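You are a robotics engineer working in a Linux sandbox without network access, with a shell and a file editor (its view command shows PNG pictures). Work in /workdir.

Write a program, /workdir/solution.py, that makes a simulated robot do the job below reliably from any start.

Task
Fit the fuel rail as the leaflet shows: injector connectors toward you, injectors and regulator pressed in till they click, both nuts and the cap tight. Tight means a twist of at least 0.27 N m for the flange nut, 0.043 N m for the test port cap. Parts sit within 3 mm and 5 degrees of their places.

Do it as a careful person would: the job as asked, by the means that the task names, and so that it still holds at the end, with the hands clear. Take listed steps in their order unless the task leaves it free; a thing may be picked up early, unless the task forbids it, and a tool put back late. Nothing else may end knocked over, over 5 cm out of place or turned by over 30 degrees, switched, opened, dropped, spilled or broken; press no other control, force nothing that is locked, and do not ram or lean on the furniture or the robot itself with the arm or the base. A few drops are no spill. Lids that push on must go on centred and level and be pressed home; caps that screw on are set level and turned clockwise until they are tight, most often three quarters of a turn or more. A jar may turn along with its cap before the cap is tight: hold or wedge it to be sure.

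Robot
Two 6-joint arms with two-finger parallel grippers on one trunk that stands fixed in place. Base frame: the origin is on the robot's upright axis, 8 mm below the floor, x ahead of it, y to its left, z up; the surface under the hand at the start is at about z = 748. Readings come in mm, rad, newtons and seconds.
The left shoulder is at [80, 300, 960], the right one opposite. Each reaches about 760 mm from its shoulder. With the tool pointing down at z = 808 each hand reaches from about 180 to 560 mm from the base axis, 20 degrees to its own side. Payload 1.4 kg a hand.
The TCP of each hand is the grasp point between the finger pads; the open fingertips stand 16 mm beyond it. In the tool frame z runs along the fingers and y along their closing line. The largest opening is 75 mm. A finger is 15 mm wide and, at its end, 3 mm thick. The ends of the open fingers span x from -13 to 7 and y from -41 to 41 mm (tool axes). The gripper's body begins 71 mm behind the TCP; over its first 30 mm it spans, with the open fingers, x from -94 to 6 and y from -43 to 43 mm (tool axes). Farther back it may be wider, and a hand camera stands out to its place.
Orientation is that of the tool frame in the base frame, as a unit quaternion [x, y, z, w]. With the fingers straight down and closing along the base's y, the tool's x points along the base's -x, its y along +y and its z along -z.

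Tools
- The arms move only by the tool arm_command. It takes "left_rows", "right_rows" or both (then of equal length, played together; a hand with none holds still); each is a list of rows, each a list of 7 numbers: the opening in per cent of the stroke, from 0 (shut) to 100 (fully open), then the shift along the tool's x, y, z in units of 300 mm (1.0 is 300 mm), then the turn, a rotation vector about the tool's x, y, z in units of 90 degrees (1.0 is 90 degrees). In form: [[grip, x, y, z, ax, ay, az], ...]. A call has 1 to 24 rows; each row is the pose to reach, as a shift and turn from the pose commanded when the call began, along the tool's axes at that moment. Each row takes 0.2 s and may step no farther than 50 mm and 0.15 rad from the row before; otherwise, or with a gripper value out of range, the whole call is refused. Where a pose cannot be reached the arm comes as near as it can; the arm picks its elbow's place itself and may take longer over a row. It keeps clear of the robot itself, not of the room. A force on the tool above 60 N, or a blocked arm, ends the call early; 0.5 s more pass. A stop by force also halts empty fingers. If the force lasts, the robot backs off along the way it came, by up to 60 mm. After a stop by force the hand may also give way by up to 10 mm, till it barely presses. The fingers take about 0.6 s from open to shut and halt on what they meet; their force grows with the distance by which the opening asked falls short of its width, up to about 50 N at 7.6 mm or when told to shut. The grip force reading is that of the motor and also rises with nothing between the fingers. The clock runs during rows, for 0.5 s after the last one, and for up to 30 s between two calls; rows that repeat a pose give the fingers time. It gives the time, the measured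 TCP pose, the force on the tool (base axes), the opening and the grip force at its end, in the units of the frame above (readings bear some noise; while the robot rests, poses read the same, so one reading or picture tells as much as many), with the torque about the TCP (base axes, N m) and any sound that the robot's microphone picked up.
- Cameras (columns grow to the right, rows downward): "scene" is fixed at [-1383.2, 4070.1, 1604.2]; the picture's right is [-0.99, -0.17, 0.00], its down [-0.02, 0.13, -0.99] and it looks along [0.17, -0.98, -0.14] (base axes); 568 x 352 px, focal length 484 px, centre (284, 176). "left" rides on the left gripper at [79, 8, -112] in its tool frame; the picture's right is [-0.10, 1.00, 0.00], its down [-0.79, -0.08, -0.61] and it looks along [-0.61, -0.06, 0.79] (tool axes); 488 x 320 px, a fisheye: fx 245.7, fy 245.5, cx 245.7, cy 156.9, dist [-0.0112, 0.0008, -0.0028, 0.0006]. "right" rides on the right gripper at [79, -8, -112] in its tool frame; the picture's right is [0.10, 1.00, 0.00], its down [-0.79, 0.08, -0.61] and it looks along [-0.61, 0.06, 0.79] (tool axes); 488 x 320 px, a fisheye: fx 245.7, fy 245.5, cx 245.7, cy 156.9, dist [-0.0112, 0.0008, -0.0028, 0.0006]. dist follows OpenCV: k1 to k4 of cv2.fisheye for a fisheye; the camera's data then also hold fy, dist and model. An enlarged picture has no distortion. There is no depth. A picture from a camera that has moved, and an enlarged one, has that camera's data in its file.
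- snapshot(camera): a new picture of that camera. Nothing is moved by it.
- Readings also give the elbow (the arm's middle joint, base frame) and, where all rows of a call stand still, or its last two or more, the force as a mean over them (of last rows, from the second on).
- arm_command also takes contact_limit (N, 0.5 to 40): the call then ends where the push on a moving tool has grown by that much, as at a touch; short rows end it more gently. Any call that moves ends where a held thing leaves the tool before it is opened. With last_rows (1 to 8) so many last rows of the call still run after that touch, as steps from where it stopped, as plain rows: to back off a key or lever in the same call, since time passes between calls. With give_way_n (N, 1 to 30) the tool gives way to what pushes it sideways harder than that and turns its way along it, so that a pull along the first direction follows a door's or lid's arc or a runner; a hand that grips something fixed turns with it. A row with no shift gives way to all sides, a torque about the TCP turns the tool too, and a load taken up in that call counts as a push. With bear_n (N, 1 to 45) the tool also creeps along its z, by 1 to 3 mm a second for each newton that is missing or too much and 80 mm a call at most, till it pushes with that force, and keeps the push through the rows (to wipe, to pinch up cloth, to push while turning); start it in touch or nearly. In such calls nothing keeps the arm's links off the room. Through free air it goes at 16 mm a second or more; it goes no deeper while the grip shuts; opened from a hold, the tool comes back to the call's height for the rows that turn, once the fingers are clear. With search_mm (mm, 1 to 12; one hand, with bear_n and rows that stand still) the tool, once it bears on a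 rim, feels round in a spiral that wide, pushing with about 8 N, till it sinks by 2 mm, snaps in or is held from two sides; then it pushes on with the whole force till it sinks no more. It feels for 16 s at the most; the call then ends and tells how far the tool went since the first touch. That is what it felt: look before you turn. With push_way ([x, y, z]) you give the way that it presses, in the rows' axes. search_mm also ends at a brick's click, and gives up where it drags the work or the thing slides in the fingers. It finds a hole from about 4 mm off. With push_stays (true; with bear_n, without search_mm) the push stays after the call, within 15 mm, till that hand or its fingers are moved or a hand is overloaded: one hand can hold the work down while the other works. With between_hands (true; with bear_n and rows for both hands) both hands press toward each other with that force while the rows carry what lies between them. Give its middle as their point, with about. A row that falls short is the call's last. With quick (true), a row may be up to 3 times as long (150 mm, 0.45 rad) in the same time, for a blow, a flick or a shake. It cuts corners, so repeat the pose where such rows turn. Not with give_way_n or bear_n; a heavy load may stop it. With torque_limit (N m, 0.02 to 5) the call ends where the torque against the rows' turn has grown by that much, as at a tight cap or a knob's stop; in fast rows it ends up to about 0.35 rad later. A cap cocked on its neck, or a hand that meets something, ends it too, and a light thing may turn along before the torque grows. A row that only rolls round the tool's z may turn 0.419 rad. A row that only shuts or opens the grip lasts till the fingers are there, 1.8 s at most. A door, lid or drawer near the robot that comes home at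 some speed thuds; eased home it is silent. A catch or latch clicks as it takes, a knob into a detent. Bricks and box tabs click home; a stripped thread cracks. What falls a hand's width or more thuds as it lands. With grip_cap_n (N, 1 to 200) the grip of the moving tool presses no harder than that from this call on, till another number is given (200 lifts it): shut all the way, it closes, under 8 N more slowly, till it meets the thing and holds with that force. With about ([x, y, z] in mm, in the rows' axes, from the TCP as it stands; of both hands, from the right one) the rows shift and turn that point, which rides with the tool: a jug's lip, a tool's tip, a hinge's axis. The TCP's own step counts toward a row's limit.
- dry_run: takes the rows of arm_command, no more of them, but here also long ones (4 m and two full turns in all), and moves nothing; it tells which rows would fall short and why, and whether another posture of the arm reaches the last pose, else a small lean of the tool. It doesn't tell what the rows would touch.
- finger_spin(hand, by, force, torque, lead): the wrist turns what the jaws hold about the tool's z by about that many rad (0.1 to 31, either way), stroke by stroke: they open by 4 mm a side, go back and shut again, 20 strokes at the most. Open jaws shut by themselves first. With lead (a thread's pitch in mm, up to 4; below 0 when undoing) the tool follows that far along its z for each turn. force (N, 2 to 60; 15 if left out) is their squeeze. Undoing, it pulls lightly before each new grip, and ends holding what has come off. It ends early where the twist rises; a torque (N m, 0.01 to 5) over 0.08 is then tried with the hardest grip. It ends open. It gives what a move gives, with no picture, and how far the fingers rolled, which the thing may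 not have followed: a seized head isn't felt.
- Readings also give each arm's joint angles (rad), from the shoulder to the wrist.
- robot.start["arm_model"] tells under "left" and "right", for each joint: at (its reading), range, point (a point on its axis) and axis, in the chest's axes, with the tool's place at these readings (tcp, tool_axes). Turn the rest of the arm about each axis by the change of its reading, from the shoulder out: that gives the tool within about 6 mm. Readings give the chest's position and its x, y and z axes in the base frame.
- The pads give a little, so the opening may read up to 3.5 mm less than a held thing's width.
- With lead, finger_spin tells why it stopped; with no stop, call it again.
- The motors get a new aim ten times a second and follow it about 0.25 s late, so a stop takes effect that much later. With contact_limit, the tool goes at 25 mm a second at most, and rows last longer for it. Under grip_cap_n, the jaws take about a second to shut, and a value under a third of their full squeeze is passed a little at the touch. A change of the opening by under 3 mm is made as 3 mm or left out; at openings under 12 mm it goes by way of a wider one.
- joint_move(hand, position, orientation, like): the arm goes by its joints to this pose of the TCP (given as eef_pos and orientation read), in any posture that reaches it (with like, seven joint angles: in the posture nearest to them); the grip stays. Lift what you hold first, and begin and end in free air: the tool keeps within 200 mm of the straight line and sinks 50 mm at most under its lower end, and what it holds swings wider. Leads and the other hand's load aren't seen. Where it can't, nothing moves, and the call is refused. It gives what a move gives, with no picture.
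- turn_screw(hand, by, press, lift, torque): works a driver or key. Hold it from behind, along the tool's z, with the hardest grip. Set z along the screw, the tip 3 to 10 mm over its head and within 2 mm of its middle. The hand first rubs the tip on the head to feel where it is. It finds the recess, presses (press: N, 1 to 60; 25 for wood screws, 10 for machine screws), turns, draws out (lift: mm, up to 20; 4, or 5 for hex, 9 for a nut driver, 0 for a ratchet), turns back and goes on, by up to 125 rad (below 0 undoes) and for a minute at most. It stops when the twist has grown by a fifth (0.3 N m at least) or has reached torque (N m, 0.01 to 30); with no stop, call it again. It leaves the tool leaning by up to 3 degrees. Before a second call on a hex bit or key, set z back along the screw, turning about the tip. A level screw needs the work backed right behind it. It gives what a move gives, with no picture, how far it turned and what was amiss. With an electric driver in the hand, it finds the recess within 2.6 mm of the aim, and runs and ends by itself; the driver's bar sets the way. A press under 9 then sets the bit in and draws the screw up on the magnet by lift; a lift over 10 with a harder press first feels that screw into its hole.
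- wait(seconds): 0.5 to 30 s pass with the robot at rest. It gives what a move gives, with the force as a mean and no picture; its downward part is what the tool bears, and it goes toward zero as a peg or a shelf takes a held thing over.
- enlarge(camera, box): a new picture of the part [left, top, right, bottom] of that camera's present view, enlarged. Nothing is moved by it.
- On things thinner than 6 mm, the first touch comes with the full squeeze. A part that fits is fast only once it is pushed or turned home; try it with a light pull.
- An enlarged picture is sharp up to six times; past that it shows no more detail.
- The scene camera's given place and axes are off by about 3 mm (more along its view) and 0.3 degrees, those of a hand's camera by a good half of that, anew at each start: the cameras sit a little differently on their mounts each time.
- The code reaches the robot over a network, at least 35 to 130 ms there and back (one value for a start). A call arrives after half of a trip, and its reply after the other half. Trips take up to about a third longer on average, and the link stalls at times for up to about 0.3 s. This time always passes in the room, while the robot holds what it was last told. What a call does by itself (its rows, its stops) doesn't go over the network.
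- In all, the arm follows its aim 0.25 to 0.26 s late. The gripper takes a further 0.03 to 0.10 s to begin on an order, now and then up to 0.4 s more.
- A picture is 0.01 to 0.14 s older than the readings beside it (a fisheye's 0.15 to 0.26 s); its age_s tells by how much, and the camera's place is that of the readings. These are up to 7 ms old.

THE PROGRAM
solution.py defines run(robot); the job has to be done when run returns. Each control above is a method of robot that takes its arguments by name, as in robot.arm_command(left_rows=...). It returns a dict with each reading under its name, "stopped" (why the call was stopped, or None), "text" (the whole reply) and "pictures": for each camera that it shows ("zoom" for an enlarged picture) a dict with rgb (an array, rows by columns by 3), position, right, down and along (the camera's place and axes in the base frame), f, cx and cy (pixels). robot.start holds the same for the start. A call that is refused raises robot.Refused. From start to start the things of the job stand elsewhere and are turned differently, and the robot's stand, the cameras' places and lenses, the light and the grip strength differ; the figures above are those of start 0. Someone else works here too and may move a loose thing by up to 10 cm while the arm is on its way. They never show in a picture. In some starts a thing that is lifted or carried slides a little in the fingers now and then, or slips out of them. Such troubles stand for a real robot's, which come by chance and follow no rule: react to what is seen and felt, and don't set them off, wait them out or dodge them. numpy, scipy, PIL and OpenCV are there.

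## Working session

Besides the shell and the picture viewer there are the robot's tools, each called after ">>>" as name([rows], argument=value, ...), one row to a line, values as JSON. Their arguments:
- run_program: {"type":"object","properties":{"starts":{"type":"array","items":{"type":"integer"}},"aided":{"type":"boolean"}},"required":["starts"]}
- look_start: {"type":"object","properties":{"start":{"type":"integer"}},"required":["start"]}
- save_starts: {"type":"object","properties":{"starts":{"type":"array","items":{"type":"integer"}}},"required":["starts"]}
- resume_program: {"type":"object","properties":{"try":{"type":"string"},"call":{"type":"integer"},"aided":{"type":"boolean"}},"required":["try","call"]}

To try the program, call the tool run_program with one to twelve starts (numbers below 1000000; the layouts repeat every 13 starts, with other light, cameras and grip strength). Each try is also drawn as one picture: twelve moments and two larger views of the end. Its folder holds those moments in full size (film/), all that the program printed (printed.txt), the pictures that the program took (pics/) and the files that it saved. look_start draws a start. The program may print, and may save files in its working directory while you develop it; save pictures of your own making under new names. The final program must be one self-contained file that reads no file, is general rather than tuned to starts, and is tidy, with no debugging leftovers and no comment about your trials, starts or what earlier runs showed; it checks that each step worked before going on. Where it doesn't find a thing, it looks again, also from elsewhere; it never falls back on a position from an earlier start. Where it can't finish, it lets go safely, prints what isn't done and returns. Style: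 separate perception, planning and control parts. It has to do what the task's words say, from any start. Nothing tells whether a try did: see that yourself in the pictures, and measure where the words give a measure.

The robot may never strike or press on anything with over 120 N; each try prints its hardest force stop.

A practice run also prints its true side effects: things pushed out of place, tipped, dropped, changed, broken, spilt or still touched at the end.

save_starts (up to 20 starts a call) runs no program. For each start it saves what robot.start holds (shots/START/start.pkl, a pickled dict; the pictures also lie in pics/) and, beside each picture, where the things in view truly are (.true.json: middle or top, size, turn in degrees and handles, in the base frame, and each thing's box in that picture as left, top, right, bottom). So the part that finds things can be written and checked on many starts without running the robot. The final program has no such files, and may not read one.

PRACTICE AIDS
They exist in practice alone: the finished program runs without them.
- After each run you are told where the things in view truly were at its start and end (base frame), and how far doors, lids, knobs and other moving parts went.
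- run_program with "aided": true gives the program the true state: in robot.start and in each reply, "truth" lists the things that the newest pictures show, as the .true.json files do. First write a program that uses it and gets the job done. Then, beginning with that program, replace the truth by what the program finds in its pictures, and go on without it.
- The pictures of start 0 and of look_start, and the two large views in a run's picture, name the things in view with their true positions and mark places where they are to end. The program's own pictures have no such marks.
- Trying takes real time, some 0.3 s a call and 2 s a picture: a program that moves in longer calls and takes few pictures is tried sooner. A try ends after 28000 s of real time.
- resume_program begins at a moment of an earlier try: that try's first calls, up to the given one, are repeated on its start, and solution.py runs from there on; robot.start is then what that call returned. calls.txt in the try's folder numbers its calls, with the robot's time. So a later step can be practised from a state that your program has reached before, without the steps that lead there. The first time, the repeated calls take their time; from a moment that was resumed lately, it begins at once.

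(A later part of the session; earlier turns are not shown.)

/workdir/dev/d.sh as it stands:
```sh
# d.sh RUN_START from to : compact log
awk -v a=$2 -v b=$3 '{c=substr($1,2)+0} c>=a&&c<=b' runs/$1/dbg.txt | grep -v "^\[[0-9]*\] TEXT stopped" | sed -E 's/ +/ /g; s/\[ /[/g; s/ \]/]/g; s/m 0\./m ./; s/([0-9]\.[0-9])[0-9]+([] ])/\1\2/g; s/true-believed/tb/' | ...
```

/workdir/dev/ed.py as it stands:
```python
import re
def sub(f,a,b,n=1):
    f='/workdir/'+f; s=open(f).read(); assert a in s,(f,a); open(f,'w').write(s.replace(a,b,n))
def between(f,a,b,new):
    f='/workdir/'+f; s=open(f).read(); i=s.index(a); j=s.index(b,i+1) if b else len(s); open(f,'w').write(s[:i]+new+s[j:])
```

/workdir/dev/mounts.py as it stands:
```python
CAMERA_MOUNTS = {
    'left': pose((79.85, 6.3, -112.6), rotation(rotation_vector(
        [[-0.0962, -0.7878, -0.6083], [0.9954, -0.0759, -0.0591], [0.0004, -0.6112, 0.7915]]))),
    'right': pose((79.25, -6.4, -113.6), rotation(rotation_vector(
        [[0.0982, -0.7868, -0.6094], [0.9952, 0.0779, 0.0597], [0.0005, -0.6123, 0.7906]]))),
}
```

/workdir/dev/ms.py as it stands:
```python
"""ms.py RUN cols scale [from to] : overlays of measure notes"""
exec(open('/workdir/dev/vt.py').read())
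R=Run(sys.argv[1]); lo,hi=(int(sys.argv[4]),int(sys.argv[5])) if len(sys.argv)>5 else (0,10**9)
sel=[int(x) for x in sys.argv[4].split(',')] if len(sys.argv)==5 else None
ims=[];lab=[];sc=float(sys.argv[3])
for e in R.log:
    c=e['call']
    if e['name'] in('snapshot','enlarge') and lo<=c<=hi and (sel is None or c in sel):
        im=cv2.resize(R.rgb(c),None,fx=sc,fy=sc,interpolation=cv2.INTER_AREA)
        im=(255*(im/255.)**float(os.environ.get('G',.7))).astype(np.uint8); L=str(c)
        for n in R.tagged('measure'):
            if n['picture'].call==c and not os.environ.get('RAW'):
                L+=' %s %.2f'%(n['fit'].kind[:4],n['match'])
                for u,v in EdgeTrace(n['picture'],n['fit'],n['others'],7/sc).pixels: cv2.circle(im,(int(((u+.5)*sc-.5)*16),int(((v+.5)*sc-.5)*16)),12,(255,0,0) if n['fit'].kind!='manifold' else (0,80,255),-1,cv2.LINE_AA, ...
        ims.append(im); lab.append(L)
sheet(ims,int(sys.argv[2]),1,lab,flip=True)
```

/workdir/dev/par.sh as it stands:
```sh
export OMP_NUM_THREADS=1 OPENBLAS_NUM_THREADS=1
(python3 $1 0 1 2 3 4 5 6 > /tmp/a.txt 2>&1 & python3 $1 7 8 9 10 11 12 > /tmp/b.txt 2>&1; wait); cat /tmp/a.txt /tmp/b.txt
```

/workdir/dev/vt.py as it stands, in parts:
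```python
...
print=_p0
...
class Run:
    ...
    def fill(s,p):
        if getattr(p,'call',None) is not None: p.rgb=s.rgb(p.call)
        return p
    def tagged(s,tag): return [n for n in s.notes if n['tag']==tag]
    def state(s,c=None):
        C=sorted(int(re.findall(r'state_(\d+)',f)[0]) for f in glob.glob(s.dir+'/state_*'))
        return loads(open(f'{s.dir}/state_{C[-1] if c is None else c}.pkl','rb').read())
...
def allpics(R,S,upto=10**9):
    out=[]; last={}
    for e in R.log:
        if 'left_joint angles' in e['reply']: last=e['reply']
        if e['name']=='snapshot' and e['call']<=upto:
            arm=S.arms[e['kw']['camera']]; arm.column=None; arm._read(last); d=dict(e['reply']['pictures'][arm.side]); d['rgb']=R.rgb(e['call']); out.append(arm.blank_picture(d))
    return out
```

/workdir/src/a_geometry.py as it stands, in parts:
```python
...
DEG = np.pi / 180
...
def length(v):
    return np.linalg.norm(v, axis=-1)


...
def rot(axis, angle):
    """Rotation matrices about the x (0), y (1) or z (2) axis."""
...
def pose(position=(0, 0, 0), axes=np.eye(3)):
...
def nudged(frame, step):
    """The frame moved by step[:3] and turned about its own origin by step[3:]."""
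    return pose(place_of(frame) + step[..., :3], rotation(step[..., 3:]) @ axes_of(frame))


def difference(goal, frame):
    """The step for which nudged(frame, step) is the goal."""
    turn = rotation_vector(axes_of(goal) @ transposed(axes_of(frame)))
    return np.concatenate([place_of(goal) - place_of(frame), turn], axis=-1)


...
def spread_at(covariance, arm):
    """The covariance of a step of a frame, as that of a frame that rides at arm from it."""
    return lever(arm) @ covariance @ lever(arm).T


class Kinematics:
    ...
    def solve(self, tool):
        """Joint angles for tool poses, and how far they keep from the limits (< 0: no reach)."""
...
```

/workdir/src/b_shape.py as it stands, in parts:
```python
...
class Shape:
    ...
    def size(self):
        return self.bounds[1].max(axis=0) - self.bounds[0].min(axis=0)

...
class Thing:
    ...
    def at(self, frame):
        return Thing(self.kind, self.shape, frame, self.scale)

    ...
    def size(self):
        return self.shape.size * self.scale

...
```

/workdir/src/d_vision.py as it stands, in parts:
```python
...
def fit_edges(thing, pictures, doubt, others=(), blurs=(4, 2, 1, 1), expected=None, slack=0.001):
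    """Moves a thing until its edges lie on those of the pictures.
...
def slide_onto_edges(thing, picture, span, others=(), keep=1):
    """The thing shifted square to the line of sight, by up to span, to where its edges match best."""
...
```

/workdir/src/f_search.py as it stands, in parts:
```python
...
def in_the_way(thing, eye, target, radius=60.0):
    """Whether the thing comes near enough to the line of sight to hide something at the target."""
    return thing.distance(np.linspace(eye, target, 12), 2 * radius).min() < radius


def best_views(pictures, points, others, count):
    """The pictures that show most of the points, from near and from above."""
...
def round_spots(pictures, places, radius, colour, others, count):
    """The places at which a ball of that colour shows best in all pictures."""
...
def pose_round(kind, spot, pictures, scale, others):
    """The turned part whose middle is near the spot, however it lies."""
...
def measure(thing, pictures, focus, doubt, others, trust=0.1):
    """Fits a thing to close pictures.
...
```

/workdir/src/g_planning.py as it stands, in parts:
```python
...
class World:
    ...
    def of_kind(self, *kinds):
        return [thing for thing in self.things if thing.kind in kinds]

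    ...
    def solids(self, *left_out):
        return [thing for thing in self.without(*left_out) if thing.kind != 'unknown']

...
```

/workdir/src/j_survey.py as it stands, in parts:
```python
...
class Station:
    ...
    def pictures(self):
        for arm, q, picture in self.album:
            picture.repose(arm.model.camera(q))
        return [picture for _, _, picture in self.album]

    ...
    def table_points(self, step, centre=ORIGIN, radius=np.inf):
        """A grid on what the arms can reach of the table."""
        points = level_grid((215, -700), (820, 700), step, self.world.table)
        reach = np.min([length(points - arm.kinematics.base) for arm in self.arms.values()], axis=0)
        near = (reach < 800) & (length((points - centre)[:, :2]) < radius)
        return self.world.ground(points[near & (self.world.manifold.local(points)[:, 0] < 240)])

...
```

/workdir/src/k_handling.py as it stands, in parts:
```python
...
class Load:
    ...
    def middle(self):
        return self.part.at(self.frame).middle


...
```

```bash
cd /workdir && W=120 sh dev/d.sh 048_start27 363 405 | head -24; python3 dev/ms.py 048_start27 4 0.55 364 386
```

```text
[363] see manifold m .82 n 421 [2.0 0.6 1.1] [0.1 -0.0 -0.2]
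[363] see injector m .68 n 424 [0.2 -0.0 0.4] [0.0 0.5 0.4]
[363] RESULT 0.5 mm .7 deg injector tb [-0.4 0.0 0.0] yaw -90 tilt 0
[363] plan injector 4.4 Lw22@0,28(29/5>30/5)ly514,59 Rw22@0,29(49/24>44/0)boss Rw22@-1,37(0/0>0/0)
[367] see injector m .79 n 472 [-9.8 -5.0 -7.2] [-0.7 2.7 -0.4]
[369] see injector m .77 n 461 [-0.3 -0.2 -0.6] [0.2 1.4 0.1]
[372] at grip [-0.9 -0.4 -8.6] [-1.1 4.8 24.5]
[373] gripped 0.0 21.4 [-7.3 5.1 -2.7] [-3.7 2.2 13.0]
[373] SETBACK the injector is not between the fingers
[377] see injector m .71 n 448 [-10.3 -12.1 -4.3] [0.9 -0.7 0.6]
[377] plan injector 4.3 Lw22@0,28(14/1>15/5)ly399,81 Rw22@0,29(49/24>44/0)boss Rw22@-1,37(0/0>0/0)
[379] see injector m .52 n 469 [-8.1 -8.3 -0.6] [3.0 -0.4 -0.8]
[381] see injector m .43 n 537 [-0.2 -0.6 -0.2] [0.8 -0.9 0.4]
[384] at grip [0.7 -1.0 -3.5] [-3.8 2.6 10.5]
[385] gripped 0.0 21.4 [-4.7 1.2 -2.6] [-5.0 2.5 7.0]
[385] SETBACK the injector is not between the fingers
[389] see injector m .70 n 468 [-7.9 -13.9 -3.8] [-3.3 0.1 0.5]
[389] plan injector 4.3 Lw22@0,28(13/3>15/5)ly399,81 Rw22@0,29(49/24>44/0)boss Rw22@-1,37(0/0>0/0)
[391] see injector m .41 n 474 [-4.9 -8.0 0.8] [2.4 1.0 -0.2]
[393] see injector m .41 n 535 [-0.3 -0.6 -0.2] [2.1 -0.5 -0.4]
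[396] at grip [-0.3 -0.4 -2.5] [-2.7 0.8 8.8]
[397] gripped 0.0 21.4 [-4.0 0.5 -2.3] [-1.2 0.5 4.9]
[397] SETBACK the injector is not between the fingers
[401] see injector m .72 n 480 [-3.8 -14.8 -4.8] [-5.0 -0.4 0.5]
```

View /workdir/pics/a.png

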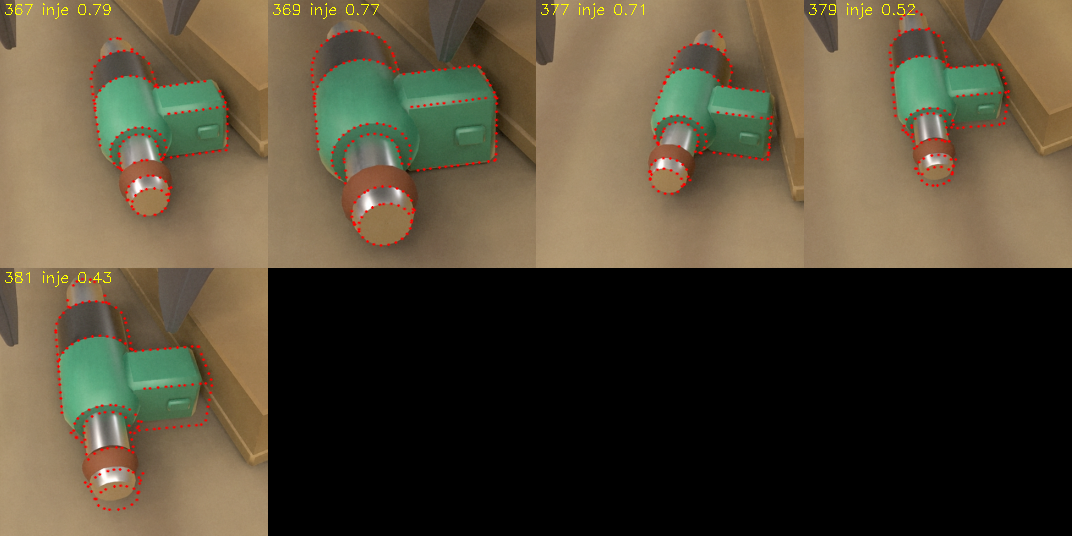

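```bash
cd /workdir && python3 - <<'E'
exec(open('/workdir/dev/ed.py').read())
between('src/f_search.py','def measure(thing',None,'''def measure(thing, pictures, focus, doubt, others, restarts=0, trust=0.1):
    """Fits a thing to close pictures, also from some restarts at random poses.

    doubt is the covariance of its pose at the point focus; trust is what the pictures count
    against it, given that the errors of neighbouring edges go together.
    """
    per_mm = np.mean([picture.focal[0] / length(focus - picture.eye) for picture in pictures])
    others = [other for other in others if any(in_the_way(other, picture.eye, focus, 110) for picture in pictures)]
    span = 2.5 * np.sqrt(np.diag(doubt)[:3].max())
    doubt = spread_at(doubt, thing.place - focus)
    blurs = np.maximum(per_mm * np.array([2.0, 1.4, 1.0, 0.7, 0.45, 0.3, 0.2, 0.15]), 1)
    yaws = np.array((0, 20, -20) if thing.kind == 'nut' and doubt[5, 5] > (10 * DEG) ** 2 else (0,)) * DEG
    steps = np.random.default_rng(0).multivariate_normal(np.zeros(6), doubt, restarts // 2)
    starts = []
    for frame in [*(thing.frame @ pose(axes=rot(2, yaws))), *(nudged(thing.frame, step) for step in (*steps, *-steps))]:
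        slid = [thing.at(frame)]
        for picture in (pictures[0], pictures[-1])[:len(pictures)]:
            slid += slide_onto_edges(slid[len(slid) > 1], picture, span, others, keep=1 if restarts else 3)
        starts += slid[-1:] if restarts else slid
    slack = [0.001 if length(picture.eye - pictures[0].eye) < 5 else 0.15 for picture in pictures]
    fits = [fit_edges(start, pictures, doubt * np.sqrt(trust), others, blurs[0 if restarts else 2:6], thing.frame, slack)
            for start in starts]
    fits = [fit_edges(fit.thing, pictures, doubt * trust, others, blurs[5:], thing.frame, slack) for fit in fits]
    strays = [difference(fit.thing.frame, thing.frame) for fit in fits]
    merits = [fit.match * min(1, fit.count / 40) - 0.008 * stray @ np.linalg.solve(doubt, stray)
              for fit, stray in zip(fits, strays)]
    return fits[int(np.argmax(merits))]
''')
E
cat > dev/wide.py <<'E'
exec(open('/workdir/dev/vt.py').read())
D=sorted(glob.glob(f'/workdir/runs/048*'))+glob.glob('/workdir/runs/049*')
for i in map(int,sys.argv[1:]):
    R=Run(os.path.basename(D[i])+'/'); G={}
    for n in R.tagged('measure'): G.setdefault((n['call'],n['thing'].kind,n['match']),[]).append(n)
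    for (c,k,m),N in G.items():
        if m<(.6 if k not in('manifold','rail','spacer') else .45):
            n=N[0]; t=time.time(); f=measure(n['thing'],[R.fill(x['picture']) for x in N],n['focus'],9*n['doubt'],n['others'],20)
            d=difference(f.thing.frame,n['thing'].frame)
            print(D[i][-2:],c,k[:3]+'h'*n['held'],'%.2f>%.2f %.0fmm %.0fdeg %.0fs'%(m,f.match,length(f.thing.middle-n['thing'].middle),length(d[3:])/DEG,time.time()-t),end='; ')
E
cat runs/04[678]*/dbg.txt | awk '$2=="see"{k=$3; i=5; if($3=="held"){k="h"$4;i=6} if($4=="block"){k=k"b";i=6} print k,$i}' | python3 -c "
import sys,numpy as np
D={}
for l in sys.stdin: k,v=l.split(); D.setdefault(k,[]).append(float(v))
for k,v in D.items(): print(k,len(v),np.percentile(v,[0,5,20,50,95]).round(2))"; sh dev/par.sh dev/wide.py
```

```text
nut 43 [0.45 0.49 0.62 0.79 0.86]
hnut 8 [0.64 0.66 0.72 0.8  0.85]
manifold 697 [0.   0.59 0.7  0.76 0.84]
cap 21 [0.38 0.64 0.8  0.83 0.86]
hcap 2 [0.85 0.85 0.86 0.88 0.9 ]
rail 51 [0.73 0.76 0.79 0.84 0.85]
regulator 5 [0.72 0.72 0.74 0.74 0.78]
hregulator 3 [0.73 0.74 0.75 0.78 0.82]
seal 170 [0.08 0.62 0.76 0.8  0.88]
hseal 92 [0.4  0.49 0.53 0.62 0.73]
injector 255 [0.06 0.36 0.69 0.75 0.81]
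hinjector 166 [0.33 0.42 0.68 0.75 0.83]
spacer 30 [0.78 0.79 0.83 0.87 0.89]
hspacer 21 [0.74 0.78 0.81 0.84 0.86]
sealb 4 [0.   0.11 0.45 0.77 0.86]
hrail 6 [0.59 0.63 0.75 0.76 0.8 ]
25 236 seah 0.52>0.58 3mm 1deg 2s; 25 280 sea 0.33>0.38 4mm 9deg 1s; 25 362 man 0.42>0.76 10mm 0deg 3s; 25 362 inj 0.47>0.51 4mm 10deg 1s; 27 146 seah 0.49>0.53 2mm 0deg 2s; 27 175 seah 0.55>0.52 4mm 2deg 2s; 27 236 seah 0.58>0.60 1mm 0deg 2s; 27 379 inj 0.52>0.79 20mm 1deg 1s; 27 381 inj 0.43>0.76 10mm 4deg 1s; 27 391 inj 0.41>0.79 20mm 2deg 1s; 27 393 inj 0.41>0.76 12mm 4deg 1s; 27 403 inj 0.30>0.81 20mm 2deg 1s; 27 405 inj 0.29>0.29 1mm 2deg 1s; 27 409 inj 0.27>0.82 18mm 2deg 1s; 27 470 inj 0.60>0.61 1mm 1deg 1s; 27 475 inj 0.27>0.74 11mm 1deg 1s; 27 486 inj 0.36>0.77 11mm 1deg 1s; 27 497 inj 0.34>0.77 11mm 1deg 1s; 27 508 inj 0.34>0.78 11mm 1deg 1s; 27 519 inj 0.35>0.77 12mm 2deg 1s; 27 531 inj 0.35>0.77 11mm 1deg 1s; 27 543 inj 0.39>0.77 11mm 1deg 1s; 28 150 seah 0.54>0.55 2mm 2deg 1s; 28 179 seah 0.53>0.59 4mm 1deg 2s; 28 208 seah 0.57>0.58 3mm 1deg 2s; 28 312 inj 0.33>0.48 22mm 10deg 1s; 29 157 seah 0.50>0.52 2mm 1deg 1s; 29 187 seah 0.53>0.53 3mm 1deg 2s; 29 216 seah 0.57>0.58 2mm 1deg 2s; 29 232 sea 0.52>0.72 2mm 6deg 1s; 29 251 seah 0.60>0.59 1mm 0deg 2s; 29 392 sea 0.00>0.91 0mm 0deg 0s; 29 600 nut 0.56>0.80 4mm 20deg 1s; 29 614 man 0.00>0.00 0mm 0deg 0s; 29 621 man 0.00>0.00 1mm 0deg 0s; 29 626 man 0.00>0.00 0mm 0deg 0s; 29 631 man 0.06>0.05 0mm 0deg 0s; 29 641 man 0.00>0.00 0mm 0deg 0s; 29 646 man 0.00>0.00 0mm 0deg 0s; 31 164 sea 0.49>0.83 2mm 17deg 1s; 31 172 sea 0.50>0.80 1mm 16deg 1s; 31 188 sea 0.52>0.80 1mm 14deg 1s; 31 196 sea 0.56>0.77 3mm 9deg 1s; 31 225 sea 0.54>0.55 2mm 1deg 1s; 31 361 inj 0.33>0.38 15mm 5deg 1s; 31 363 inj 0.30>0.33 4mm 1deg 2s; 31 367 inj 0.58>0.33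 15mm 25deg 1s; 31 381 inj 0.49>0.50 8mm 3deg 1s; 31 383 inj 0.47>0.47 3mm 7deg 1s; 31 388 injh 0.43>0.44 4mm 5deg 1s; 31 398 injh 0.33>0.38 1mm 5deg 2s; 31 410 inj 0.42>0.48 14mm 7deg 1s; 31 412 inj 0.40>0.44 3mm 4deg 1s; 31 415 injh 0.42>0.43 3mm 2deg 1s; 31 417 injh 0.42>0.42 2mm 4deg 1s; 31 419 injh 0.41>0.46 4mm 4deg 1s; 31 435 injh 0.39>0.46 11mm 1deg 2s; 31 455 injh 0.39>0.41 3mm 8deg 2s; 31 474 injh 0.40>0.41 3mm 4deg 2s; 31 493 injh 0.41>0.41 1mm 5deg 2s; 31 514 injh 0.42>0.44 1mm 1deg 2s; 31 532 injh 0.42>0.43 3mm 9deg 2s; 32 147 seah 0.50>0.50 1mm 0deg 1s; 32 154 seah 0.48>0.53 2mm 2deg 1s; 32 174 seah 0.49>0.49 1mm 0deg 1s; 32 181 seah 0.40>0.41 2mm 2deg 1s; 32 201 seah 0.53>0.54 1mm 1deg 1s; 32 208 seah 0.50>0.56 2mm 2deg 1s; 32 323 inj 0.55>0.56 1mm 1deg 1s; 32 424 inj 0.07>0.15 20mm 4deg 1s; 32 426 inj 0.06>0.12 25mm 8deg 1s; 32 624 man 0.00>0.00 0mm 0deg 0s; 32 628 nut 0.56>0.76 4mm 17deg 1s; 32 637 nut 0.45>0.82 4mm 61deg 1s; 32 642 man 0.00>0.00 0mm 0deg 0s; 32 654 man 0.39>0.75 2mm 0deg 1s; 32 659 man 0.07>0.51 2mm 0deg 1s; 32 664 man 0.34>0.66 3mm 0deg 1s; 32 664 nut 0.47>0.49 1mm 14deg 1s; 32 669 man 0.28>0.42 2mm 0deg 1s; 32 673 nut 0.53>0.74 6mm 24deg 1s; 32 682 man 0.45>0.58 1mm 0deg 1s; 32 682 nut 0.54>0.80 3mm 1deg 1s; 32 688 man 0.00>0.53 1mm 0deg 0s; 32 692 nut 0.59>0.62 5mm 4deg 1s; 32 701 nut 0.49>0.74 3mm 1deg 1s; 32 706 man 0.00>0.35 1mm 0deg 0s; 32 710 nut 0.55>0.80 5mm 25deg 1s; 33 137 seah 0.55>0.55 1mm 0deg 1s; 33 144 seah 0.51>0.51 1mm 1deg 2s; 33 241 seah 0.53>0.53 0mm 0deg 1s; 33 250 seah 0.49>0.53 1mm 0deg 2s; 34 141 seah 0.54>0.61 2mm 2deg 1s; 34 166 seah 0.53>0.54 1mm 0deg 1s; 34 173 seah 0.52>0.51 1mm 1deg 1s; 34 211 seah 0.57>0.58 2mm 0deg 2s; 35 249 seah 0.53>0.54 1mm 0deg 1s; 35 272 sea 0.09>0.14 20mm 0deg 1s; 35 274 sea 0.08>0.32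 35mm 9deg 1s; 36 142 seah 0.58>0.60 2mm 1deg 2s; 36 169 seah 0.55>0.58 2mm 1deg 1s; 36 199 seah 0.57>0.57 2mm 1deg 2s; 36 240 seah 0.55>0.59 3mm 1deg 2s; 36 413 inj 0.59>0.59 0mm 0deg 1s; 36 573 man 0.39>0.74 1mm 0deg 1s; 36 589 man 0.39>0.77 1mm 0deg 0s; 36 604 man 0.27>0.77 1mm 0deg 1s; 39 248 seah 0.51>0.56 2mm 1deg 2s; 39 285 seah 0.59>0.61 1mm 1deg 1s; 39 292 seah 0.48>0.52 3mm 1deg 2s; 39 332 seah 0.50>0.52 2mm 1deg 2s; 39 369 seah 0.58>0.60 3mm 0deg 2s; 43 151 seah 0.58>0.58 2mm 1deg 2s; 43 181 seah 0.60>0.58 2mm 1deg 1s; 43 214 seah 0.54>0.53 1mm 0deg 2s; 43 326 man 0.45>0.84 4mm 0deg 3s; 33 137 seah 0.56>0.56 1mm 0deg 1s; 33 144 seah 0.52>0.51 2mm 3deg 1s; 33 232 sea 0.42>0.82 4mm 24deg 1s; 33 250 seah 0.57>0.57 0mm 0deg 1s; 33 259 seah 0.52>0.52 3mm 2deg 2s; 
```

```bash
cd /workdir && cat > dev/rg.py <<'E'
exec(open('/workdir/dev/vt.py').read())
def dbg(*a): pass
D=sorted(glob.glob(f'/workdir/runs/048*'))
for i in map(int,sys.argv[1:]):
    if i>=len(D): continue
    d=D[i]; R=Run(os.path.basename(d)+'/'); c=min(int(re.findall(r'state_(\d+)',f)[0]) for f in glob.glob(d+'/state_*')); S=R.state(c); W=S.world; t=time.time()
    reg=W.of_kind('regulator')[0]; W.things.remove(reg); P=allpics(R,S,R.tagged('inspect')[0]['call']); size=reg.size
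    places=S.table_points(size[0]/9)+.45*size.min()*Z
    sp=round_spots(P,places,size[0]/2,'brass',W.solids(),12); o=[]
    for s in sp:
        V=best_views(P,s[None],W.solids(),4)
        o.append(pose_round('regulator',s,V,W.scale,W.solids())[1] if V else 0)
    e=length(sp-reg.middle); k=e.argmin(); V=best_views(P,reg.middle[None],W.solids(),9)
    print(d[-2:],'rank',k,'err %.0f'%e[k],'merit %.2f others %.2f'%(o[k],max(np.array(o)[e>30])),'views',[int(length(v.eye-reg.middle)) for v in V],'%.0fs'%(time.time()-t))
E
sh dev/par.sh dev/rg.py
```

```text
25 rank 0 err 2 merit 0.63 others 0.42 views [322, 420, 344, 456, 420, 407, 458, 492, 548] 17s
27 rank 0 err 3 merit 0.55 others 0.47 views [388, 426, 479, 496, 547, 560, 589, 584, 553] 16s
28 rank 0 err 2 merit 0.52 others 0.43 views [340, 389, 405, 381, 400, 343, 429, 498, 392] 16s
29 rank 0 err 3 merit 0.72 others 0.43 views [330, 385, 397, 455, 458, 493, 399, 535, 476] 16s
31 rank 0 err 3 merit 0.65 others 0.43 views [355, 448, 380, 530, 563, 587, 523, 524, 614] 16s
32 rank 0 err 6 merit 0.56 others 0.48 views [437, 386, 523, 448, 422, 526, 523, 559, 557] 16s
33 rank 0 err 6 merit 0.67 others 0.47 views [379, 404, 450, 464, 449, 482, 586, 554, 620] 17s
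34 rank 0 err 4 merit 0.66 others 0.53 views [354, 440, 478, 506, 375, 479, 489, 542, 440] 16s
35 rank 0 err 14 merit 0.58 others 0.45 views [394, 460, 437, 497, 525, 504, 439, 528, 574] 17s
36 rank 0 err 3 merit 0.65 others 0.44 views [318, 353, 399, 433, 411, 409, 394, 441, 395] 17s
39 rank 11 err 173 merit 0.35 others 0.49 views [391, 615, 699, 635, 796, 846] 16s
43 rank 0 err 3 merit 0.70 others 0.36 views [296, 368, 410, 451, 484, 480, 541, 388, 553] 16s
```

```bash
cd /workdir && W=150 sh dev/d.sh 048_start35 329 400 | head -14;  W=150 sh dev/d.sh 048_start27 250 362 | grep -B3 "no way" | head -12
```

```text
[329] see manifold m .76 n 762 [-0.0 -0.0 0.3] [0.1 0. 0.1]
[329] see seal m .81 n 409 [0.5 -0.2 0.1] [0.8 4.6 0.]
[329] RESULT 0.6 mm 4.7 deg seal tb [-0.4 1.0 -0.8] yaw 171 tilt 4
[329] tamp right 0.6 [6. 0. 16.] 0.8570022589207563
[331] see manifold m .82 n 520 [1.8 -2.0 -0.7] [0.0 -0.0 0.0]
[334] SETBACK the right arm was stopped: stopped in row 3 (right hand): the force on the tool passed its limit at 60 N (the readings are from after th
[338] see seal m .75 n 410 [2.3 -2.4 -0.5] [-0.9 -4.1 0.0]
[338] tamp right 0.7 [6. 0. 16.] 0.870563446564691
[338] SETBACK the right arm finds no way
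[340] see seal m .75 n 417 [2.7 -1.6 -0.9] [0.1 -0.2 0.]
[340] tamp right 0.7 [6. 0. 16.] 0.870563446564691
[340] SETBACK the right arm finds no way
[342] see seal m .75 n 418 [3.3 -0.8 -0.3] [0.0 -0.0 0.]
[342] tamp right 0.7 [6. 0. 16.] 0.870563446564691
```

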